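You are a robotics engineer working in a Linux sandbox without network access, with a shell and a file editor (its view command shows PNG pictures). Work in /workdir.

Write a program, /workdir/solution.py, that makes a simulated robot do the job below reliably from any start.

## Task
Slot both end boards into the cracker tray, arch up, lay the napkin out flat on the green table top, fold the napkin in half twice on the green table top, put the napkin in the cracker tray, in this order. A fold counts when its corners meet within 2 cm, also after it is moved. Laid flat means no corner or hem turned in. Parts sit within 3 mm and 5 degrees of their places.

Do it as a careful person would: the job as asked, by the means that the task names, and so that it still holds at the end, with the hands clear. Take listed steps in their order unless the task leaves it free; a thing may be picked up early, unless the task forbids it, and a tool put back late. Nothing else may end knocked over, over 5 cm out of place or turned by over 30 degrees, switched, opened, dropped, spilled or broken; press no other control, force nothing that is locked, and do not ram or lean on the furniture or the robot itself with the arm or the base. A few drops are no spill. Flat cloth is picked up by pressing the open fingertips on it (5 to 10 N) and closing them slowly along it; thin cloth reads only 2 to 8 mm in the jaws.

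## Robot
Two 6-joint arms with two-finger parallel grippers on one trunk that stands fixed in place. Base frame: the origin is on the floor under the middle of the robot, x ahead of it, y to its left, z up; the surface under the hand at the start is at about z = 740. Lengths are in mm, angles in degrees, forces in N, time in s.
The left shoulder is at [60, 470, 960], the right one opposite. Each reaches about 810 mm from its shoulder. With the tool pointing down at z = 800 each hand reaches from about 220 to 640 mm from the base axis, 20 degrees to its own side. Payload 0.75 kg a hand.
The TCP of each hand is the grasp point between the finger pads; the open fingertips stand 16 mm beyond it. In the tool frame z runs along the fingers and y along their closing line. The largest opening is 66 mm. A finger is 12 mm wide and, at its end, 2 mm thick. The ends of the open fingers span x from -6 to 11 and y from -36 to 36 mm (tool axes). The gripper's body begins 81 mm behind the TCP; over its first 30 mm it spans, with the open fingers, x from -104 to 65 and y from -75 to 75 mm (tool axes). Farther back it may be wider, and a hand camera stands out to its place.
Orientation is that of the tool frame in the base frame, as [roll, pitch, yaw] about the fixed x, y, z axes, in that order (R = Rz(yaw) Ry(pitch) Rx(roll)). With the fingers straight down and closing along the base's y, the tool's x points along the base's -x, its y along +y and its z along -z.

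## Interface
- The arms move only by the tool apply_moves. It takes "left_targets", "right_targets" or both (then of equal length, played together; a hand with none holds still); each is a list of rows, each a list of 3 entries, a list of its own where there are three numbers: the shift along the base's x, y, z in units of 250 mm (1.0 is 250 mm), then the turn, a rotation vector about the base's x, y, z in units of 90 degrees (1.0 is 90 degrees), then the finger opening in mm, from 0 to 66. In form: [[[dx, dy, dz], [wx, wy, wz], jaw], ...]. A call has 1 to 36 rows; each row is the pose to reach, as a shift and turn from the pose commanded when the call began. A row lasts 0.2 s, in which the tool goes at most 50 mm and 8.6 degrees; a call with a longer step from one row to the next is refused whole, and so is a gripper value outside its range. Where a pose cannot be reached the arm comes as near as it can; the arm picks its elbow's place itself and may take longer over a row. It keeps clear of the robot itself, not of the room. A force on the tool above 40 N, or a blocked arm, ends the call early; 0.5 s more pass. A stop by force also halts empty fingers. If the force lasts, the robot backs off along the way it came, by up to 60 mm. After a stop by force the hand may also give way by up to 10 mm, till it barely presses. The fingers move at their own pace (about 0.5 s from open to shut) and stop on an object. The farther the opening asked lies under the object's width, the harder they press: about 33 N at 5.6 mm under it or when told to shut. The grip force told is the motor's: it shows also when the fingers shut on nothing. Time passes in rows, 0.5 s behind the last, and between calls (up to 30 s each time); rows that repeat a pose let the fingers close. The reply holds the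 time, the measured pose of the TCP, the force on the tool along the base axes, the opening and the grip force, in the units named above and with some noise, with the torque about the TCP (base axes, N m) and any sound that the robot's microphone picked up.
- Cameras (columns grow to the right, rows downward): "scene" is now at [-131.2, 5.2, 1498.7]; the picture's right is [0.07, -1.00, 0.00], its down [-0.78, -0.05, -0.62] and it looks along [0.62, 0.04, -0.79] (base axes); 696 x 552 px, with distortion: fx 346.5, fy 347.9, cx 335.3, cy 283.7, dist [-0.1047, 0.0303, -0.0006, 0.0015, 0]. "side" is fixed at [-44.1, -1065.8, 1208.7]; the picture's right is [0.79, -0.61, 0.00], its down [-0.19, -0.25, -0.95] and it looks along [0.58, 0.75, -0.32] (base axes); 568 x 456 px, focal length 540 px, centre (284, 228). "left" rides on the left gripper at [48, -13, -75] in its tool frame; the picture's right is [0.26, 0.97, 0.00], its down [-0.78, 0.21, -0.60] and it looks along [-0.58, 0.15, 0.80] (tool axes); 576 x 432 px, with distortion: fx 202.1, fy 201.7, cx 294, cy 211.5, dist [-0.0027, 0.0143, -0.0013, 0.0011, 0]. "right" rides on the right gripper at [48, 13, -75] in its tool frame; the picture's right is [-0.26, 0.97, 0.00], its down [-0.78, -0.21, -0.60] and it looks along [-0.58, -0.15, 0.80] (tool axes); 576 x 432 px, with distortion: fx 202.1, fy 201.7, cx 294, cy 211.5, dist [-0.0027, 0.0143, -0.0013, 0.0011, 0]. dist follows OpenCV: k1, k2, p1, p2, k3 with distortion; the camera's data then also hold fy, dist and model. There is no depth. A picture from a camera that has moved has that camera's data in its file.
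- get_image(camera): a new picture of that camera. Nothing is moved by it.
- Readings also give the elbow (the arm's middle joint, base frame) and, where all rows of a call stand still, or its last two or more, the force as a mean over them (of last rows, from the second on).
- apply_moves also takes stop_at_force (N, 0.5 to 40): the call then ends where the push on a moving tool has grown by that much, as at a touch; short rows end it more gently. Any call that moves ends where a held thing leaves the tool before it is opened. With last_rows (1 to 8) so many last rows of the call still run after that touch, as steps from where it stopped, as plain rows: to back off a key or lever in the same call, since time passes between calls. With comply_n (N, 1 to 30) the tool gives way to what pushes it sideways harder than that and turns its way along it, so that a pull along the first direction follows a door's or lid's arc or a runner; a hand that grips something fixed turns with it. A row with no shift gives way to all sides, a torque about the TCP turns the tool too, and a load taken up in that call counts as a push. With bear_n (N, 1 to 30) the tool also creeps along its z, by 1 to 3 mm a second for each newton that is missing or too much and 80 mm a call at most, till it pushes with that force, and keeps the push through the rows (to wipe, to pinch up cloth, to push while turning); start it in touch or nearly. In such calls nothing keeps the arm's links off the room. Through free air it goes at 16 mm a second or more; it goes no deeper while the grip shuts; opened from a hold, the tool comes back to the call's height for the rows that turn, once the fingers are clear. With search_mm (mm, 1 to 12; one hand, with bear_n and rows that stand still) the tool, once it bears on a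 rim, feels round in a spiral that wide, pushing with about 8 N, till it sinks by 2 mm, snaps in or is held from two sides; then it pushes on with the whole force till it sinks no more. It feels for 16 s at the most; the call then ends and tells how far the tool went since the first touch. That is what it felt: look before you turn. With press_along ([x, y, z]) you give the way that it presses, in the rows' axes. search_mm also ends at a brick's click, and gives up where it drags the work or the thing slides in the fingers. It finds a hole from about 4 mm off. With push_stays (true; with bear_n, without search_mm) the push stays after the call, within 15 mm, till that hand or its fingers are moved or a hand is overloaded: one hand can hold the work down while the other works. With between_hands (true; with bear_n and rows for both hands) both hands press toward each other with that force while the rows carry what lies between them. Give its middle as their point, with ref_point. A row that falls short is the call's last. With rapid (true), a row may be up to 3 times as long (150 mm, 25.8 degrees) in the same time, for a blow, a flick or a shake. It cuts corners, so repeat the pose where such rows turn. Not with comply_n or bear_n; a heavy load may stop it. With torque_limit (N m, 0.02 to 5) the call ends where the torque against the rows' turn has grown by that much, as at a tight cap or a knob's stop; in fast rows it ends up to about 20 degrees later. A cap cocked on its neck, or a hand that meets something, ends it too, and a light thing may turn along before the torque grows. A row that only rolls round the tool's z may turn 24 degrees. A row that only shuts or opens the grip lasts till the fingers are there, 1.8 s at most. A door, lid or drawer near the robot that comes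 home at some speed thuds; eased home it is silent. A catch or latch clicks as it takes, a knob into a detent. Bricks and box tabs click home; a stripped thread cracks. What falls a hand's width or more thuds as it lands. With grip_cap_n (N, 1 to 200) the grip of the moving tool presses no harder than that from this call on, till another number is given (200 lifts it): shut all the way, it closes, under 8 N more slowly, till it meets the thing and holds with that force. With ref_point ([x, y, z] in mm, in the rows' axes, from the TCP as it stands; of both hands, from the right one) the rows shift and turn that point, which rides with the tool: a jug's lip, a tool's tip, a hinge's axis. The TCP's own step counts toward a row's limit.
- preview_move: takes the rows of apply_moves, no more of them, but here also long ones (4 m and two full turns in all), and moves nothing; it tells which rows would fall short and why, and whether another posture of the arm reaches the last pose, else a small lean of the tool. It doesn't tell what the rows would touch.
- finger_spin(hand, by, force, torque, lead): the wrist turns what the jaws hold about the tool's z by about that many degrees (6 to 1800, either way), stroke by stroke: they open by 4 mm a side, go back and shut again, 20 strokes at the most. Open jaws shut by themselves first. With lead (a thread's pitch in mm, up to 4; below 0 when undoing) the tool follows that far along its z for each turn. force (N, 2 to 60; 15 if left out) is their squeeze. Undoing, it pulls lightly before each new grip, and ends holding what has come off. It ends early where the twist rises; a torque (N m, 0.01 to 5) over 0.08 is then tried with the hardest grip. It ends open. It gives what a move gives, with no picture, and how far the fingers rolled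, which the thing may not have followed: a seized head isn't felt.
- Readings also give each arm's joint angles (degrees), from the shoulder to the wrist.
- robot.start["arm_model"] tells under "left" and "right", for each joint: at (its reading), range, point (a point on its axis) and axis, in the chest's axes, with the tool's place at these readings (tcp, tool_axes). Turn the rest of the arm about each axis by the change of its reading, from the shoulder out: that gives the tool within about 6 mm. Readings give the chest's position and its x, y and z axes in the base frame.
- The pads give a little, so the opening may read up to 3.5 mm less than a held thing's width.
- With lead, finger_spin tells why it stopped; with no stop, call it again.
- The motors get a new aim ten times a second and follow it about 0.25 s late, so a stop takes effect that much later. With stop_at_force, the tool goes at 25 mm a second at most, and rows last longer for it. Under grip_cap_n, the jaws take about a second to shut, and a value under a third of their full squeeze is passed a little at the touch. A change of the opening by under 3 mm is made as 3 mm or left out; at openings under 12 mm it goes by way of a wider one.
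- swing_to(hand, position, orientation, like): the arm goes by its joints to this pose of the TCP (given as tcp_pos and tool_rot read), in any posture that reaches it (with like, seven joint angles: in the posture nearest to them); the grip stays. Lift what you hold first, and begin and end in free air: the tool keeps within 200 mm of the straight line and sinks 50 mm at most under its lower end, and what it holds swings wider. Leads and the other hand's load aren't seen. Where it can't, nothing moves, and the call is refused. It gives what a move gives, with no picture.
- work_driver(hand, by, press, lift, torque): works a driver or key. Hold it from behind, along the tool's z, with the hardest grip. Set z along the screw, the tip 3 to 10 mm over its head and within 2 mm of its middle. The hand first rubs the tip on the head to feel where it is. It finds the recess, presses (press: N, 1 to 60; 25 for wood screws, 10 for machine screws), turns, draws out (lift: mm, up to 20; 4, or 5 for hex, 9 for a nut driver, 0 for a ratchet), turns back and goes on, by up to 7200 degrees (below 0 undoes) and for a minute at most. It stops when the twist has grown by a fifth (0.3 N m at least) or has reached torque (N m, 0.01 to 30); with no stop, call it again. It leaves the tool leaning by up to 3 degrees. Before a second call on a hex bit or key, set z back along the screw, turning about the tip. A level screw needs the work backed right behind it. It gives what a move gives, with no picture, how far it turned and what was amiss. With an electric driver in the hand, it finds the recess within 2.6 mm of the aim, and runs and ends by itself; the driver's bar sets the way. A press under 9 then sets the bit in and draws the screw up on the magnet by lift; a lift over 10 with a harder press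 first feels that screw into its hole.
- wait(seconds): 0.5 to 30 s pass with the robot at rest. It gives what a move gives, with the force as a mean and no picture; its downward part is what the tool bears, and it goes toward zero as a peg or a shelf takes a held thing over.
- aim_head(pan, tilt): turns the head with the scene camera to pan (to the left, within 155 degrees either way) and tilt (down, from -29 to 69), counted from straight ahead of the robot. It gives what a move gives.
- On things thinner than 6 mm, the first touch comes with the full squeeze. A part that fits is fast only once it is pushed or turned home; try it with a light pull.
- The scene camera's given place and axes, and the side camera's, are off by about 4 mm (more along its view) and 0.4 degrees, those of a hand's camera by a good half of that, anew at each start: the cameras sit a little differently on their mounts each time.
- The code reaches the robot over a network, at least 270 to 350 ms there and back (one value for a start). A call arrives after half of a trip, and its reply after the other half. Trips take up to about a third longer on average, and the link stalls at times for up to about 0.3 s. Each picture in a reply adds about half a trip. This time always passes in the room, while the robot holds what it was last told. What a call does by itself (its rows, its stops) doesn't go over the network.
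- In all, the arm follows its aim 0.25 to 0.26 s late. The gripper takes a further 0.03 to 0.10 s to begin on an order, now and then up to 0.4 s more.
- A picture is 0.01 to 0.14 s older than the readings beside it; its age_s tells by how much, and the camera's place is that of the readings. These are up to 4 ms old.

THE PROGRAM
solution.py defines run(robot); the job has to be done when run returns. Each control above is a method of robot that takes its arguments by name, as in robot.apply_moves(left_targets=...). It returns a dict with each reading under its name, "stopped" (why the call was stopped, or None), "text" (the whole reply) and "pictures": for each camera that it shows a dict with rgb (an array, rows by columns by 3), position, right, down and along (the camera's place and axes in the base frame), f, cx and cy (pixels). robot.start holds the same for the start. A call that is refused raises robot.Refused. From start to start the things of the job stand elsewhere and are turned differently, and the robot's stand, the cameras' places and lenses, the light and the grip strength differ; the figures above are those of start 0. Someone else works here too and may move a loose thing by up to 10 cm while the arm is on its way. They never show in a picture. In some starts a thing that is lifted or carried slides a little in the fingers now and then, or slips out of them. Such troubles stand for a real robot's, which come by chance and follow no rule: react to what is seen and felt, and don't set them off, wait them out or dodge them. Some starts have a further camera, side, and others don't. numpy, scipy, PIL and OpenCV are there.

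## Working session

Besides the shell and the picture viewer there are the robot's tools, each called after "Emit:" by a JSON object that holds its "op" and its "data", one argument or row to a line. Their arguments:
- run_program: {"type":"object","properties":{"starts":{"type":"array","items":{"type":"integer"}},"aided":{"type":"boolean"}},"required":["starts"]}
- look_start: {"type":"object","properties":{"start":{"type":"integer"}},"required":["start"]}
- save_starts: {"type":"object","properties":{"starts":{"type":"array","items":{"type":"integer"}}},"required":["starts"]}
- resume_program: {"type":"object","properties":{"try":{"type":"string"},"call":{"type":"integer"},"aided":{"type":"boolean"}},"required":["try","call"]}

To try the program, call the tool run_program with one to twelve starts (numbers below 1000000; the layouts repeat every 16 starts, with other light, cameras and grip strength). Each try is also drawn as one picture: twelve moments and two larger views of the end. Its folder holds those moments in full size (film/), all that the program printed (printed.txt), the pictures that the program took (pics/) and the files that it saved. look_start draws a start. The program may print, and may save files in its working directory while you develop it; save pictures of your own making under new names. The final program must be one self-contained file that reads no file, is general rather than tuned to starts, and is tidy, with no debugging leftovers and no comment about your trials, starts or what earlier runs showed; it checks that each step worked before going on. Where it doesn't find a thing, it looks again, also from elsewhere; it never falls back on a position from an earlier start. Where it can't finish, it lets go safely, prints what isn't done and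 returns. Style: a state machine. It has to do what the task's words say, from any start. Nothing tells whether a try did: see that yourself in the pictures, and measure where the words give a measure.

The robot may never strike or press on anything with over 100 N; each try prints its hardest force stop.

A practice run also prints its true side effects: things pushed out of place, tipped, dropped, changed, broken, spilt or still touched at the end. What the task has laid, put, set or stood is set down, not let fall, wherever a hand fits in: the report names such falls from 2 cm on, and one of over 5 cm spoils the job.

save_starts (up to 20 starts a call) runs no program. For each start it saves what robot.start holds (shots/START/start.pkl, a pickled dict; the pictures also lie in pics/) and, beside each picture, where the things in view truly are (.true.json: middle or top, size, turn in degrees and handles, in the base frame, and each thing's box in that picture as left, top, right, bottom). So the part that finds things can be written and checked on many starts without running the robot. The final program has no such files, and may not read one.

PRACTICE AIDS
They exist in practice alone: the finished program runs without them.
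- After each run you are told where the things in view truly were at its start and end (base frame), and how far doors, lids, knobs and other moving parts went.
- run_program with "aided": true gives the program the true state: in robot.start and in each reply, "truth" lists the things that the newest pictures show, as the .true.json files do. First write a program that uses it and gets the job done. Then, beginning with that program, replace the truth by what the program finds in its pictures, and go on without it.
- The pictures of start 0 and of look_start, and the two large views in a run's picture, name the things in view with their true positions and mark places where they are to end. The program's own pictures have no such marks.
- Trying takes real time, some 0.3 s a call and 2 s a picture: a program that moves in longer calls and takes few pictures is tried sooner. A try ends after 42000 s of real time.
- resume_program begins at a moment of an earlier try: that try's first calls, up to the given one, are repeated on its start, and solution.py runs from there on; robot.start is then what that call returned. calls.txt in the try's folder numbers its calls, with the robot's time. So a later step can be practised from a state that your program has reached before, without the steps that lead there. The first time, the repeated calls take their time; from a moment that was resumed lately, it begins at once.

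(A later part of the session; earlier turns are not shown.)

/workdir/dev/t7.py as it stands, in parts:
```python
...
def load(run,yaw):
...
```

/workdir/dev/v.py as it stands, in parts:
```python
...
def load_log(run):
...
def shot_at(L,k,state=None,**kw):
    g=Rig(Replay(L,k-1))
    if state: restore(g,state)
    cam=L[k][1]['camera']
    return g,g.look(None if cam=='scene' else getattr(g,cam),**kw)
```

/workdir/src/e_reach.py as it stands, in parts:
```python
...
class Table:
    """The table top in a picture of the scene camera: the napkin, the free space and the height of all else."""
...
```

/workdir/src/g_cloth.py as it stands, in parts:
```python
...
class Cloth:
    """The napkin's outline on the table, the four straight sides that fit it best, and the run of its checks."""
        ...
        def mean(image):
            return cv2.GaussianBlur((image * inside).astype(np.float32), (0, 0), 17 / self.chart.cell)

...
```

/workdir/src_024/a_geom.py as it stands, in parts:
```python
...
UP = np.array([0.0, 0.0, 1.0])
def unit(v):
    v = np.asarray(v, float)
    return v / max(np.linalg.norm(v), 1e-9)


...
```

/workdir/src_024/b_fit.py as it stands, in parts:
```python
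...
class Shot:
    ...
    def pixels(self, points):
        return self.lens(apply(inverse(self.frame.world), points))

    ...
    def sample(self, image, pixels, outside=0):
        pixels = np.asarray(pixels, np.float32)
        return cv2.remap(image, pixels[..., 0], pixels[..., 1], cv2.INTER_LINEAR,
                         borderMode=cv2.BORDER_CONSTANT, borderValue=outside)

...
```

View /workdir/v/a.png

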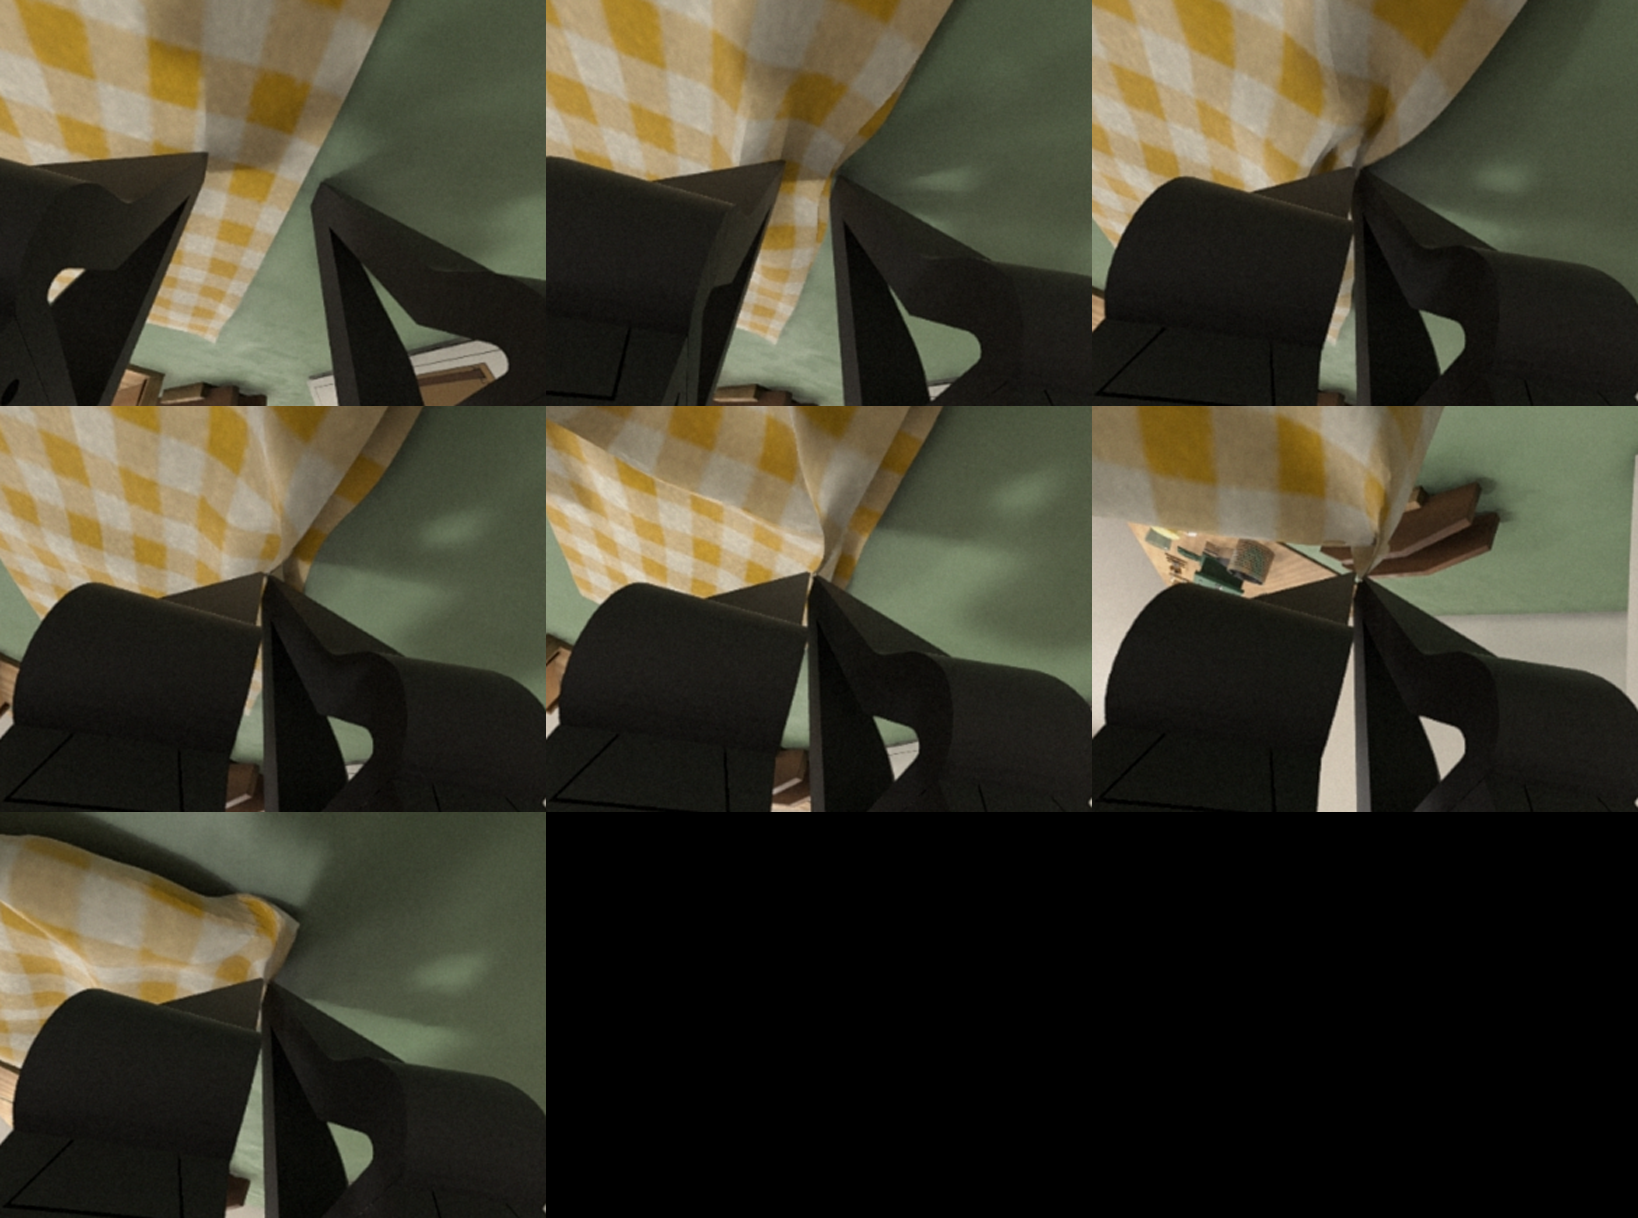

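```bash
cd /workdir
cd dev; cat t41.py; python3 t41.py 2>&1 | cut -c1-230; for r in 027 028 029 030 031 032 033 034 039; do echo "== $r"; cat ../runs/${r}_start0/printed.txt | cut -c1-230; done
```

```text
from v import *
for d in sorted(glob.glob('/workdir/runs/0[234][0-9]_start*')):
    n=int(os.path.basename(d)[:3])
    if n<26 or not os.path.exists(d+'/log.pkl'): continue
    L=pickle.load(open(d+'/log.pkl','rb')); sts=sorted(glob.glob(d+'/state_*.pkl'))
    D=pickle.load(open(sts[-1] if sts else '/workdir/runs/026_start0/state_75.pkl','rb'))
    prev=None
    for k,(nm,a,r,_) in enumerate(L):
        t=[t for t in r.get('truth') or [] if t['name']=='napkin']
        if not t or 'left_tcp_pos' not in r: continue
        C=np.array(t[0]['own_corners'],float)
        if prev and 'bear_n' in a:
            C0,r0=prev; dd=np.sort(spatial.distance.pdist(C0))
            if dd[1]<30 and dd[2]>250:
                pairs=[(0,1),(3,2)] if math.dist(C0[0],C0[1])>200 else [(0,3),(1,2)]
                pairs.sort(key=lambda p:-C0[list(p),2].sum())
                for h in('left','right'):
                    if h+'_targets' in a and r0[h+'_finger_gap']-r[h+'_finger_gap']>9:
                        A=Arm(h,r); A.offsets=D['arms'][h][0]; B=Arm(h,r0); B.offsets=A.offsets
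                        p=pairs[0]; u=unit(C0[p[1]]-C0[p[0]]); ins=abs(np.cross(u,B.tip-C0[p[0]])[2])
                        if ins>70: continue
                        con=[math.dist(C0[i][:2],C0[j][:2])-math.dist(C[i][:2],C[j][:2]) for i,j in pairs]
                        print(os.path.basename(d),k,h[0],'F',a['bear_n'],'Fz %d'%A.force[2],'gap %d->%d'%(r0[h+'_finger_gap'],r[h+'_finger_gap']),'jaws',[int(x[2]) for x in a[h+'_targets']][2:],'lean %d tilt %.1f'%(math.degrees(math.acos(-A.pose[2,2])),tilt_of(A.pose)),'inset %d along %.2f'%(ins,abs(A.pose[:3,1]@u)),'T %d B %d'%tuple(con),'off',(C0[pairs[0][0]]-C0[pairs[1][0]])[:2].round(),(C0[pairs[0][1]]-C0[pairs[1][1]])[:2].round())
        prev=C,r
026_start0 80 l F 12.0 Fz 12 gap 45->1 jaws [46, 0] lean 11 tilt -0.3 inset 1 along 1.00 T 42 B 13 off [ 6. -2.] [ 2. -2.]
026_start11 119 l F 12.0 Fz 13 gap 46->1 jaws [46, 0] lean 6 tilt -0.0 inset 6 along 1.00 T 40 B 17 off [7. 2.] [ 1. -3.]
026_start13 142 l F 12.0 Fz 12 gap 46->2 jaws [46, 0] lean 5 tilt -0.6 inset 11 along 1.00 T 42 B 26 off [2. 3.] [-2.  0.]
026_start2 181 l F 12.0 Fz 12 gap 46->2 jaws [46, 0] lean 6 tilt -0.8 inset 3 along 1.00 T 36 B 19 off [ 0. -6.] [ 21. -14.]
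026_start3 124 l F 12.0 Fz 13 gap 46->2 jaws [46, 0] lean 0 tilt -0.3 inset 4 along 1.00 T 56 B 18 off [ 9. -7.] [ -4. -13.]
026_start4 82 l F 12.0 Fz 12 gap 46->2 jaws [46, 0] lean 1 tilt -0.6 inset 5 along 1.00 T 40 B 19 off [ 7. -7.] [-3. -3.]
026_start5 104 l F 12.0 Fz 12 gap 46->8 jaws [46, 0] lean 11 tilt -0.4 inset 3 along 1.00 T 38 B 31 off [ 6. -4.] [5. 4.]
026_start8 148 l F 12.0 Fz 12 gap 46->1 jaws [46, 0] lean 11 tilt -0.8 inset 4 along 1.00 T 39 B 7 off [2. 5.] [5. 3.]
027_start0 6 l F 12 Fz 13 gap 65->3 jaws [66, 0] lean 11 tilt -0.6 inset 12 along 1.00 T 81 B 48 off [ 6. -2.] [ 2. -2.]
027_start0 15 l F 4 Fz 6 gap 65->7 jaws [66, 0] lean 15 tilt -0.3 inset 14 along 1.00 T 56 B 61 off [ 15. -11.] [ 7. -3.]
028_start0 6 l F 25 Fz 26 gap 65->3 jaws [66, 0] lean 12 tilt -2.4 inset 11 along 1.00 T 82 B 48 off [ 7. -2.] [ 2. -1.]
028_start0 16 l F 7 Fz 9 gap 65->3 jaws [66, 61, 56, 51, 47, 42, 37, 33, 28, 23, 18, 14, 9, 4, 0] lean 20 tilt 0.3 inset 18 along 1.00 T 56 B 39 off [17. -9.] [17. 19.]
029_start0 6 l F 4 Fz 5 gap 65->11 jaws [66, 0] lean 10 tilt -0.2 inset 1 along 1.00 T 50 B 42 off [ 6. -2.] [ 2. -2.]
030_start0 6 l F 4 Fz 5 gap 65->11 jaws [66, 61, 56, 51, 47, 42, 37, 33, 28, 23, 18, 14, 9, 4, 0] lean 10 tilt -0.6 inset 1 along 1.00 T 49 B 43 off [ 7. -2.] [ 2. -2.]
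031_start0 6 l F 12 Fz 13 gap 65->6 jaws [66, 61, 56, 51, 47, 42, 37, 33, 28, 23, 18, 14, 9, 4, 0] lean 11 tilt -0.8 inset 0 along 1.00 T 68 B 42 off [ 7. -2.] [ 2. -2.]
032_start0 7 l F 4 Fz 4 gap 65->37 jaws [66, 40] lean 10 tilt -0.0 inset 11 along 1.00 T 29 B 28 off [ 6. -2.] [ 2. -1.]
032_start0 9 l F 4 Fz 5 gap 37->18 jaws [] lean 10 tilt 0.1 inset 24 along 1.00 T 26 B 21 off [ 7. -3.] [ 2. -2.]
032_start0 11 l F 4 Fz 6 gap 18->3 jaws [] lean 10 tilt -0.0 inset 30 along 1.00 T 8 B 0 off [ 8. -7.] [ 2. -1.]
033_start0 6 l F 4 Fz 5 gap 65->21 jaws [66, 22] lean 10 tilt 0.0 inset 1 along 1.00 T 48 B 38 off [ 6. -1.] [ 2. -2.]
033_start0 7 l F 4 Fz 6 gap 21->10 jaws [] lean 10 tilt -0.1 inset 6 along 1.00 T 7 B 0 off [ 6. -7.] [-1.  1.]
034_start0 6 l F 4 Fz 6 gap 65->20 jaws [66, 22] lean 10 tilt -0.2 inset 1 along 1.00 T 43 B 41 off [ 6. -2.] [ 2. -2.]
035_start0 11 l F 5 Fz 7 gap 29->2 jaws [] lean 38 tilt -38.8 inset 31 along 0.76 T 4 B 16 off [7. 3.] [ 2. -1.]
036_start0 7 l F 5 Fz 10 gap 46->9 jaws [] lean 3 tilt -3.9 inset 39 along 1.00 T 32 B 20 off [ 6. -2.] [ 2. -2.]
037_start0 6 l F 8 Fz 3 gap 41->1 jaws [42, 42, 0, 0] lean 3 tilt -3.3 inset 4 along 0.02 T 20 B 9 off [ 7. -2.] [ 2. -2.]
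038_start0 7 l F 8 Fz 3 gap 33->1 jaws [34, 34, 0, 0] lean 7 tilt -3.2 inset 2 along 0.03 T 25 B 2 off [ 7. -2.] [ 2. -2.]
039_start0 6 l F 4 Fz 7 gap 65->22 jaws [66, 24] lean 11 tilt -2.1 inset 0 along 1.00 T 34 B 31 off [ 6. -2.] [ 2. -2.]
039_start0 7 l F 4 Fz 3 gap 22->11 jaws [] lean 11 tilt -2.0 inset 0 along 0.99 T 11 B 10 off [ 6. -3.] [1. 0.]
040_start0 18 r F 4 Fz 6 gap 65->27 jaws [66, 28] lean 15 tilt -0.0 inset 21 along 1.00 T 55 B 15 off [-2.  2.] [-2.  1.]
041_start0 6 r F 12.0 Fz 14 gap 46->7 jaws [46, 0] lean 16 tilt 0.7 inset 21 along 1.00 T 46 B 42 off [-2.  2.] [-1.  2.]
041_start0 18 r F 12.0 Fz 1 gap 46->1 jaws [46, 0] lean 25 tilt 0.0 inset 17 along 1.00 T 2 B 6 off [0. 1.] [-1.  5.]
042_start0 14 l F 8 Fz 8 gap 45->2 jaws [46, 0] lean 16 tilt -0.2 inset 63 along 1.00 T 36 B 24 off [ 3. -2.] [-1.  1.]
042_start0 18 l F 8 Fz 9 gap 46->2 jaws [46, 0] lean 15 tilt 0.5 inset 38 along 1.00 T 33 B 18 off [ 0. -7.] [-1.  1.]
042_start0 27 r F 8 Fz 11 gap 46->2 jaws [46, 0] lean 31 tilt 2.1 inset 1 along 1.00 T 36 B 32 off [ -7. -12.] [0. 6.]
043_start0 6 r F 10 Fz 10 gap 65->39 jaws [66, 40] lean 30 tilt 0.0 inset 18 along 1.00 T 25 B 22 off [-2.  2.] [-1.  2.]
043_start0 8 r F 4 Fz 7 gap 39->2 jaws [40, 0] lean 30 tilt -0.2 inset 13 along 1.00 T 37 B 18 off [2. 0.] [-4.  4.]
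044_start0 8 r F 5 Fz 1 gap 46->0 jaws [46, 46, 0, 0, 0, 0, 0] lean 39 tilt 1.2 inset 10 along 1.00 T 6 B 7 off [1. 0.] [-1.  2.]
046_start0 9 r F 5 Fz 8 gap 46->1 jaws [46, 46, 0, 0, 0, 0, 0] lean 45 tilt 0.5 inset 2 along 1.00 T 35 B 20 off [1. 0.] [-1.  0.]
047_start0 6 r F 12.0 Fz 12 gap 46->2 jaws [46, 0] lean 16 tilt 0.8 inset 21 along 1.00 T 48 B 41 off [-2.  2.] [-2.  1.]
047_start0 16 r F 12.0 Fz 13 gap 46->0 jaws [46, 0] lean 36 tilt -0.0 inset 16 along 1.00 T -5 B -9 off [0. 2.] [-1.  7.]
048_start0 7 r F 12.0 Fz 13 gap 46->2 jaws [46, 0] lean 26 tilt -0.1 inset 24 along 1.00 T 40 B 16 off [-1.  2.] [-2.  2.]
049_start0 6 r F 12.0 Fz 13 gap 46->8 jaws [46, 0] lean 15 tilt 0.1 inset 24 along 1.00 T 43 B 40 off [-2.  1.] [-1.  2.]
== 027
ticket 0 06:37:37
gap 66 F 12 rows 1 dip 0: hems [348, 3, 347, 6] -> [297, 21, 264, 20] -> [270, 19, 236, 22] gap 3.2/3.0
gap 66 F 4 rows 1 dip 0: hems [283, 8, 271, 20] -> [221, 14, 216, 21] -> [223, 15, 216, 25] gap 7.2/7.0
calls 21 sim 270 real 247
== 028
ticket 1 06:42:35
gap 66 F 25 rows 1 dip 0: hems [348, 3, 347, 6] -> [298, 39, 262, 10] -> [289, 36, 250, 13] gap 3.4/3.0
gap 66 F 7 rows 14 dip 0: hems [337, 28, 306, 19] -> [299, 38, 255, 26] -> [277, 37, 229, 28] gap 3.4/3.2
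calls 22 sim 279 real 341
== 029
(66, 4, 1) pinch [303, 295, 11, 5] [11.0, 2.5]
air (387,-67,1) (398,-107,1) (511,-133,17) (504,-119,30) top 193 open 0.14 d [  [10.8, 2.5]
end [40, 20, 94, 126, 96, 128] (396,-61,1) (380,-97,8) (487,-31,4) (477,-14,1) top 32 open 0.30 d [ 20  40  94  96 126 128]
calls 14 sim 255 real 211
== 030
(66, 4, 14) pinch [304, 297, 10, 5] [11.2, 11.6]
air (318,-53,1) (398,-189,1) (526,-137,17) (518,-124,30) top 184 open 0.16 d [  [11.0, 11.4]
end [147, 43, 151, 246, 191, 224] (311,6,1) (283,-138,1) (500,-23,4) (462,-3,1) top 41 open 0.34 d [ 43 147 151 191 224 246]
calls 14 sim 263 real 380
== 031
(66, 12, 14) pinch [303, 276, 15, 20] [6.8, 12.0]
air (516,-142,17) (532,-149,26) (552,-142,41) (525,-141,35) top 194 open 0.08 d [3.2, 11.4]
end [16, 20, 35, 26, 38, 29] (476,-30,1) (491,-26,1) (505,-5,5) (487,3,1) top 27 open 0.28 d [16 20 26 29 35 38]
calls 14 sim 266 real 460
== 032
bear [347, 345] gap 65.5 z 4.0 F 7
40 [318, 316] gap 37.8 z 4.0 F 5
20 [297, 289] gap 18.8 z 4.1 F 6
0 [298, 281] gap 3.2 z 4.2 F 7
reopen [311, 296] gap 18.2 z 5.7 F -3
reshut [305, 276] gap 2.9 z 6.8 F 0
40 up [289, 258] gap 2.9 z 39.2 F -3
110 up [151, 120] gap 2.9 z 113.3 F -3
calls 20 sim 249 real 211
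== 033
{} mid [308, 298, 9, 6] shut [307, 291, 14, 8] [10.1, 4.2] again [313, 295, 16, 7] [10.1, 4.0] again [312, 294, 16, 7] [10.3, 4.0]
air (341,-53,1) (418,-165,1) (512,-118,35) (503,-111,32) top 183 o [1.7, 1.9]
end [150, 20, 146, 223, 161, 220] (331,21,1) (297,-125,2) (489,-12,2) (476,3,1) top 42 open 0.27 d [ 20 146 150 16
regrip 1.9
hang [73, 35, 108, 112, 114, 128] (281,5,91) (337,-40,79) (380,58,111) (354,80,119) top 320 open 1.9
tray [50, 29, 99, 133, 120, 121] (360,-407,10) (385,-450,14) (460,-340,9) (431,-338,11) top 73 open 0.25 d [ 29  50  9
calls 30 sim 294 real 709
== 034
{'rise': 7} mid [306, 302, 8, 5] shut [305, 295, 13, 5] [10.8, 10.8] again [307, 296, 14, 5] [10.4, 10.6] again [308, 296, 16, 5] [10.8, 10.6]
air (338,-64,1) (380,-181,1) (522,-137,12) (516,-133,26) top 182 o [11.0, 10.6]
end [136, 18, 154, 214, 169, 209] (332,-2,1) (318,-137,1) (500,-24,4) (486,-13,1) top 37 open 0.33 d [ 18 136 154 
regrip 1.7
hang [26, 49, 125, 59, 81, 103] (312,-16,82) (338,-15,77) (387,15,89) (425,22,119) top 315 ope 1.7
tray [13, 54, 171, 153, 148, 176] (367,-491,2) (361,-492,13) (492,-414,20) (480,-363,9) top 52 open 0.28 d [ 13  54 148
calls 31 sim 290 real 725
== 039
(66, 66) {} mid [315, 311, 7, 5] shut [305, 300, 6, 6] [11.0, 11.0] tipped [308, 300, 9, 7] [10.8, 11.0] tipped [307, 299, 9, 7] [9.5, 10.4] up [3.0, 2.9]
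air (509,-124,13) (513,-134,16) (517,-139,18) (521,-118,33) top 18 [3.0, 2.9]
laid [2, 41, 36, 5, 7, 37]
end [2, 39, 36, 3, 5, 37] (479,-39,1) (480,-41,2) (481,-42,5) (486,-4,1) top 25 open 0.26 d [ 2  3  5 36 3
calls 21 sim 267 real 455
```

```bash
cd /workdir; cat src/b_fit.py | sed -n 1,140p; cat src/d_survey.py | sed -n 1,204p | grep -n "def \|class " ; for s in 0 2 3 4 5 8 11 13; do grep -n "===== fold" runs/026_start$s/dev.txt | head -2 | tr '\n' ' '; echo; done
```

```text
# ---------------------------------------------------------------- pictures and fitting of solid models

class Play:
    """An unknown small shift and turn, and how large (mm, degrees) it may be."""

    def __init__(self, shift=0.0, twist=0.0):
        self.spread = np.maximum(np.r_[np.broadcast_to(shift, 3), np.broadcast_to(twist, 3)], 1e-3)
        self.change, self.error = np.zeros(6), self.spread

    @property
    def matrix(self):
        return pose(self.change[:3], turn(self.change[3:]))


class Frame:
    """A pose to be estimated: a guess in its parent's axes, and the play that it has."""

    def __init__(self, guess, play=None, parent=None):
        self.guess, self.play, self.parent = guess, play, parent

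    @property
    def local(self):
        return self.guess if self.play is None else self.guess @ self.play.matrix

    @property
    def world(self):
        return self.local if self.parent is None else self.parent.world @ self.local

    def chain(self):
        """This frame and its ancestors, as far as they have play."""
        return [self] * (self.play is not None) + ([] if self.parent is None else self.parent.chain())


class Shot:
    """One picture, its lens and the frame of its camera."""

    def __init__(self, picture, frame):
        self.frame = frame
        self.rgb = np.asarray(picture["rgb"], np.float32)
        self.focal = np.array([picture["f"], picture.get("fy", picture["f"])], float)
        self.centre = np.array([picture["cx"], picture["cy"]], float)
        self.dist = np.asarray(picture.get("dist", np.zeros(5)), float)
        self.hand = None
        self.hidden = np.zeros(self.rgb.shape[:2], np.uint8)
        self.smooth = cv2.GaussianBlur(self.rgb, (0, 0), 0.7)
        log = np.log(self.smooth + 4)
        red, yellow, light = log[..., 0] - log[..., 1], log[..., 1] - log[..., 2], self.smooth[..., 1]
        lit = light > 45
        green = lit & (red < np.percentile(red[lit], 2) + 0.07) if lit.any() else ~lit
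        self.table_rgb = np.median(self.smooth[green], axis=0)
        self.red = red - np.median(red[green])
        self.yellow = yellow - np.median(yellow[green])
        self.light = light / np.median(light[green])

    def lens(self, local):
        """Pixels of points given in the camera's axes."""
        x, y = (local[..., :2] / np.maximum(local[..., 2:], 1.0)).T
        k1, k2, p1, p2, _ = self.dist
        r = np.minimum(x * x + y * y, 3.5)
        k = 1 + k1 * r + k2 * r * r
        bent = [x * k + 2 * p1 * x * y + p2 * (r + 2 * x * x), y * k + 2 * p2 * x * y + p1 * (r + 2 * y * y)]
        return np.array(bent).T * self.focal + self.centre

    def pixels(self, points):
        return self.lens(apply(inverse(self.frame.world), points))

    def rays(self, pixels):
        K = np.array([[self.focal[0], 0, self.centre[0]], [0, self.focal[1], self.centre[1]], [0, 0, 1]])
        flat = cv2.undistortPoints(np.asarray(pixels, float).reshape(-1, 1, 2), K, self.dist)[:, 0]
        return np.c_[flat, np.ones(len(flat))] @ self.frame.world[:3, :3].T

    def on_level(self, pixels, z=TABLE_Z):
        eye, rays = self.frame.world[:3, 3], self.rays(pixels)
        return eye + rays * ((z - eye[2]) / np.minimum(rays[:, 2], -1e-3))[:, None]

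    def sample(self, image, pixels, outside=0):
        pixels = np.asarray(pixels, np.float32)
        return cv2.remap(image, pixels[..., 0], pixels[..., 1], cv2.INTER_LINEAR,
                         borderMode=cv2.BORDER_CONSTANT, borderValue=outside)

    def clear(self, pixels):
        """Which of these pixels lie in the picture and are not covered by the robot."""
        return self.sample(self.hidden, pixels, 255) == 0

    def hide(self, points, margin):
        """Marks the outline of a convex part of the robot as covered."""
        local = apply(inverse(self.frame.world), points)
        local[:, 2] = np.maximum(local[:, 2], 12.0)
        hull = cv2.convexHull(np.clip(self.lens(local), -3000, 3000).astype(np.int32))
        cv2.fillConvexPoly(self.hidden, hull, 255)
        cv2.polylines(self.hidden, [hull], True, 255, 2 * margin)

    def trim_hidden(self):
        """Frees the marked pixels that plainly do not show the robot's dark grey."""
        red = cv2.GaussianBlur(self.red, (0, 0), 1.0)
        grey = (self.hidden > 0) & ((np.abs(red - 0.16) < 0.115) | (self.light < 0.13))
        self.hidden &= 255 * grown(grown(grey, -2), 5).astype(np.uint8)


def grown(mask, cells):
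    """The mask grown, or shrunk, by this many cells."""
    disc = cv2.getStructuringElement(cv2.MORPH_ELLIPSE, (2 * round(abs(cells)) + 1,) * 2)
    return (cv2.dilate if cells > 0 else cv2.erode)(mask.astype(np.uint8), disc) > 0


def box(xs, ys, zs):
    return np.array([[x, y, z] for x in xs for y in ys for z in zs], float)


class Solid:
    """A union of convex parts, with points spread along its edges."""

    def __init__(self, parts, pitch=5.0, above=-np.inf):
        self.parts, self.planes, ends = parts, [], []
        for part in parts:
            hull = spatial.ConvexHull(part)
            self.planes.append(np.unique(hull.equations.round(6), axis=0))
            for i, others in enumerate(hull.neighbors):
                for j in others:
                    if j > i and hull.equations[i, :3] @ hull.equations[j, :3] < 0.995:
                        ends.append(part[np.intersect1d(hull.simplices[i], hull.simplices[j])])
        points, along = [], []
        for a, b in ends:
            length = np.linalg.norm(b - a)
            count = max(int(length / pitch), 2 if length > 7 else 1)
            points += [a + (b - a) * (k + 0.5) / count for k in range(count)]
            along += [unit(b - a)] * count
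        points, along = np.array(points), np.array(along)
        first = np.array([unit(np.cross(a, [0.31, 0.57, 0.76])) for a in along])
        filled = sum(self.distance(points + 0.2 * (math.cos(a) * first + math.sin(a) * np.cross(along, first))) < 0
                     for a in np.arange(48) * math.pi / 24 + 0.01) / 48
        ridge = (filled < 0.485) & (points[:, 2] > above)
        self.points, self.along = points[ridge], along[ridge]

    def distance(self, points):
        """How far, at least, each point lies outside the solid."""
        return np.min([(points @ p[:, :3].T + p[:, 3]).max(axis=1) for p in self.planes], axis=0)

9:def tray_parts():
28:class Chart:
31:    def __init__(self, x=(150, 1000), y=(-700, 750), cell=3.0):
35:    def pixels(self, shot, z):
39:    def place(self, cells, z=TABLE_Z):
44:    def cells(self, points):
47:    def value(self, image, points):
50:    def polygon(self, points):
57:def patches(mask):
64:def green_likeness(shot):
70:def table_region(shot, chart):
82:def on_table(T, shift=15.0, twist=5.0):
87:def best_fit(shots, candidates, others=(), **options):
100:def rectangles(chart, votes, length, width, yaws):
112:def slot_pose(side):
117:def tray_bodies(T, seated):
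124:def find_tray(shot, seated=()):
137:def rack_bodies(T, sides):
145:def find_rack(shot, sides, tray):
158:def measure_mount(shot, arm):
168:def calibrate(rig, scene, views, tray):
52:[59 t160 r1177] ===== fold 65:[75 t216 r1532] ===== fold 
151:[159 t429 r2629] ===== fold 164:[175 t482 r2901] ===== fold 
104:[102 t280 r1928] ===== fold 117:[118 t334 r2231] ===== fold 
55:[60 t157 r1110] ===== fold 68:[76 t210 r1441] ===== fold 
72:[83 t214 r1277] ===== fold 85:[99 t270 r1639] ===== fold 
129:[127 t345 r2769] ===== fold 142:[143 t402 r3096] ===== fold 
102:[97 t269 r1729] ===== fold 115:[113 t322 r2010] ===== fold 
117:[120 t319 r2167] ===== fold 130:[136 t375 r2489] ===== fold 
```

```bash
cd /workdir; sed -n 1,75p src/d_survey.py; grep -n "def measure_mount" -A32 src/d_survey.py; cat dev/u.py
```

```text
# ---------------------------------------------------------------- the things, and finding them

WALL_TOP, TRAY_FLOOR, SLOT_Y, TRAY_INSIDE = 42.0, 8.0, 116.0, 104.0
BOARD_HALF, BOARD_HEIGHT, RACK_FLOOR, RACK_PITCH = 114.0, 58.0, 6.0, 22.0


def tray_parts():
    parts = [box([-125, 125], [-128, 128], [0, TRAY_FLOOR])]
    for sx in (1, -1):
        parts.append(box([115 * sx, 125 * sx], [-128, 128], [0, WALL_TOP]))
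        for sy in (1, -1):
            for back, face, lip in ((128, 121.9, 123.9), (104, 110.1, 108.1)):
                xs = [107 * sx, 116 * sx]
                parts.append(np.vstack([box(xs, [back * sy, face * sy], [1, WALL_TOP - 6]),
                                        box(xs, [back * sy, lip * sy], [WALL_TOP])]))
    return parts


TRAY = Solid(tray_parts())
BOARD = Solid([np.vstack([box([-BOARD_HALF, BOARD_HALF], [-5, 5], [0, 36]),
                          box([-50, 50], [-5, 5], [BOARD_HEIGHT])])], 4.0)
RACK = Solid([box([-60, 60], [-38, 38], [0, RACK_FLOOR])]
             + [box([-60, 60], ys, [0, 18]) for ys in ([-38, -28.3], [-15.7, 15.7], [28.3, 38])])


class Chart:
    """A level grid over the table, with rows along x and columns along y."""

    def __init__(self, x=(150, 1000), y=(-700, 750), cell=3.0):
        self.origin, self.cell = np.array([x[0], y[0]], float), cell
        self.x, self.y = np.meshgrid(np.arange(*x, cell), np.arange(*y, cell), indexing="ij")

    def pixels(self, shot, z):
        points = np.c_[self.x.ravel(), self.y.ravel(), np.full(self.x.size, z)]
        return shot.pixels(points).reshape(*self.x.shape, 2)

    def place(self, cells, z=TABLE_Z):
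        """Base-frame points of (row, column) pairs."""
        cells = np.asarray(cells, float)
        return np.concatenate([self.origin + cells * self.cell, np.full(cells.shape[:-1] + (1,), z)], axis=-1)

    def cells(self, points):
        return (np.asarray(points, float)[..., :2] - self.origin) / self.cell

    def value(self, image, points):
        return ndimage.map_coordinates(np.asarray(image, np.float32), self.cells(points).T, order=1)

    def polygon(self, points):
        """The cells within the convex hull of these points."""
        mask = np.zeros(self.x.shape, np.uint8)
        cv2.fillConvexPoly(mask, cv2.convexHull(np.round(self.cells(points)[:, ::-1] * 16).astype(np.int32)), 1, shift=4)
        return mask > 0


def patches(mask):
    """The connected parts of a mask, the largest first."""
    labels, count = ndimage.label(mask)
    sizes = np.bincount(labels.ravel(), minlength=count + 1)[1:]
    return [labels == k + 1 for k in np.argsort(-sizes)[:8]]


def green_likeness(shot):
    sunlight = 0.3 * np.clip(shot.yellow, 0, 0.2) + 0.1 * np.clip(shot.light - 1.15, 0, 0.3)
    return (np.clip((0.11 + sunlight - shot.red) / 0.04, 0, 1) * np.clip((shot.light - 0.3) / 0.1, 0, 1)
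            * np.clip((shot.yellow + 0.2) / 0.06, 0, 1))


def table_region(shot, chart):
    """The bare green on the chart, and the whole table top that it spans."""
    pixels = chart.pixels(shot, TABLE_Z)
    green = ndimage.binary_opening((shot.sample(green_likeness(shot), pixels) > 0.5) & shot.clear(pixels), iterations=2)
    parts = patches(green)
    if not parts:
158:def measure_mount(shot, arm):
159-    """Where the hand's camera sits, from the fingers' outline in its picture."""
160-    camera, hidden = shot.frame, shot.hidden
161-    shot.frame, shot.hidden = Frame(camera.guess, Play([1.6, 1.6, 3.0])), np.zeros_like(hidden)
162-    blades = [Body(Solid([part], 2.0, above=-14.0), Frame(pose())) for part in finger_parts([BLADE], arm.gap)]
163-    score = fit([shot], blades, outline=(14, 8, 4), edge=(2.5, 2), likeness=finger_likeness).mean()
164-    change, shot.frame, shot.hidden = shot.frame.play.change[:3], camera, hidden
165-    return change if score > 0.45 else None
166-
167-
168-def calibrate(rig, scene, views, tray):
169-    """Finds joint offsets and camera mounts from views of the tray; views are (arm, joint readings, shot, mount)."""
170-    joints = {arm: [Play(0, np.eye(3)[axis] * spread) for axis, spread in zip(JOINT_AXES, (1.2, 0.6, 0.6, 3, 2, 3))]
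171-              for arm in (rig.left, rig.right)}
172-    seen = {arm: [m for a, _, _, m in views if a is arm and m is not None] for arm in joints}
173-    mounts = {arm: (pose(np.median(seen[arm], axis=0)), Play([0.5, 0.5, 0.8], 0.25)) if seen[arm]
174-              else (pose(), Play([1.6, 1.6, 3.0], 0.25)) for arm in joints}
175-    body = Body(TRAY, on_table(tray))
176-    targets = []
177-    for arm, q, shot, _ in views:
178-        targets.append(shot.frame.world)
179-        links = [pose(SHOULDER[arm.name], rot_z(q[0])), pose((0, 0, 0), rot_y(q[1])), pose(UPPER_ARM, rot_y(q[2])),
180-                 pose(UP * FOREARM, rot_z(q[3])), pose((0, 0, 0), rot_y(q[4])), pose((0, 0, 0), rot_z(q[5]))]
181-        frame = None
182-        for link, play in zip(links, joints[arm]):
183-            frame = Frame(link, play, frame)
184-        hand = Frame(pose(UP * WRIST_TO_TCP), Play(0.5, 0.2), frame)
185-        shot.frame = Frame(shot.frame.guess @ mounts[arm][0], mounts[arm][1], hand)
186-    scene.frame = Frame(scene.frame.guess, Play([2.5, 2.5, 5.0], 0.3))
187-    shots = [shot for _, _, shot, _ in views]
188-    measures = []
189-    for shot, target in zip(shots, targets):
190-        chain, shot.frame = shot.frame, Frame(target)
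import sys,pickle,glob,json,os; sys.path.insert(0,'/workdir/src')
from a_geom import *
np.set_printoptions(precision=2,suppress=True,linewidth=200)
def rd(r,h): return pose(r[h+'_tcp_pos'],Rotation.from_euler('xyz',r[h+'_tool_rot'],degrees=True).as_matrix())
def plot(series,size=(420,260),title=''):
    W,H=size; im=np.full((H,W,3),255,np.uint8)
    X=np.concatenate([s[0] for s in series]); Y=np.concatenate([s[1] for s in series])
    x0,x1,y0,y1=X.min(),X.max()+1e-6,Y.min(),Y.max()+1e-6
    for k,s in enumerate(series):
        P=np.c_[30+(np.array(s[0])-x0)/(x1-x0)*(W-40),H-20-(np.array(s[1])-y0)/(y1-y0)*(H-40)].astype(np.int32)
        c=[(0,0,200),(200,0,0),(0,150,0),(0,0,0)][k%4]
        if len(s)<3: cv2.polylines(im,[P],False,c,1,cv2.LINE_AA)
        for p in P: cv2.circle(im,tuple(map(int,p)),2,c,-1)
    cv2.putText(im,'%s x[%.1f,%.1f] y[%.1f,%.1f]'%(title,x0,x1,y0,y1),(2,12),0,.42,(0,0,0),1,cv2.LINE_AA)
    return im
def grid(ims,n):
    h=max(i.shape[0] for i in ims); w=max(i.shape[1] for i in ims)
    o=np.zeros((h*((len(ims)+n-1)//n),w*n,3),np.uint8)
    for k,i in enumerate(ims): o[k//n*h:k//n*h+i.shape[0],k%n*w:k%n*w+i.shape[1]]=i
    return o
```

```bash
cd /workdir/dev; cat > t45.py <<'EOF'
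from v import *
for s,k in ((0,59),(2,159),(3,102),(4,60),(5,83),(8,127),(11,97),(13,120)):
    d='/workdir/runs/026_start%d'%s; L=load_log(d); st=d+'/state_%d.pkl'%k
    g,sh=shot_at(L,k,st); D=pickle.load(open(st,'rb')); tb=Table(sh,D['extra']); c=Cloth(tb)
    C=np.array([t for t in L[k][2]['truth'] if t['name']=='napkin'][0]['own_corners'],float)
    out=[]
    for j in range(4):
        a,b=C[j].copy(),C[(j+1)%4].copy(); a[2]=b[2]=741; u=unit(b-a); n=unit(np.cross(UP,u)); n*=np.sign(n@(C.mean(0)-a))
        e=[c.corners[np.linalg.norm(c.corners-p,axis=1).argmin()] for p in (a,b)]; est=((e[0]+e[1])/2-(a+b)/2)@u
        t=np.arange(-150,150.1); P=(a+b)/2+t[:,None,None]*u+np.arange(8,52,2.)[None,:,None]*n
        y=sh.sample(sh.yellow,sh.pixels(P.reshape(-1,3)).reshape(len(t),-1,2)).mean(1); y-=y.mean()
        per=np.arange(27.5,31.5,.05); Z=np.array([(y*np.hanning(len(t))**.5*np.exp(2j*np.pi*t/p)).sum() for p in per]); p=per[abs(Z).argmax()]
        w=np.exp(-(t/35)**2/2); z=((y-np.average(y,weights=w))*w*np.exp(2j*np.pi*t/p)).sum()
        out.append('L%.0f p%.2f ph %5.1f est %4.1f'%(math.dist(a,b),p,np.angle(z)/2/np.pi*p,est))
    print(s,' | '.join(out))
EOF
python3 t45.py
```

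```text
0 L334 p28.55 ph   4.8 est -0.3 | L346 p29.95 ph  10.4 est  5.9 | L346 p29.75 ph  -6.5 est  0.7 | L347 p29.90 ph  -9.3 est -1.8
2 L347 p29.95 ph   2.9 est -4.5 | L344 p29.70 ph   7.3 est  1.0 | L345 p29.90 ph   0.4 est  8.3 | L339 p29.75 ph  -6.6 est  2.5
3 L309 p29.10 ph  -2.9 est 18.1 | L342 p29.75 ph   8.0 est 14.9 | L345 p29.85 ph  14.4 est -7.7 | L337 p29.35 ph  11.2 est -8.5
4 L339 p29.25 ph   9.1 est  2.0 | L341 p29.85 ph -14.0 est 10.5 | L334 p29.45 ph -11.6 est -3.2 | L344 p29.55 ph -11.4 est -6.4
5 L343 p29.65 ph   8.5 est  1.7 | L346 p29.95 ph   7.9 est  1.5 | L337 p29.85 ph -12.2 est -4.0 | L348 p29.85 ph  -6.9 est -0.6
8 L338 p29.20 ph  -0.1 est -7.0 | L343 p29.80 ph   7.8 est -0.3 | L315 p29.70 ph   7.6 est 14.1 | L324 p29.45 ph   9.7 est -8.0
11 L339 p30.00 ph   6.4 est -1.3 | L347 p29.75 ph   3.7 est -5.7 | L333 p29.35 ph -13.2 est -3.5 | L345 p30.00 ph  -2.6 est  6.3
13 L346 p29.60 ph   8.1 est -1.9 | L344 p29.90 ph  11.4 est  3.8 | L345 p29.85 ph -10.1 est -1.0 | L345 p29.65 ph  13.8 est -7.7
```

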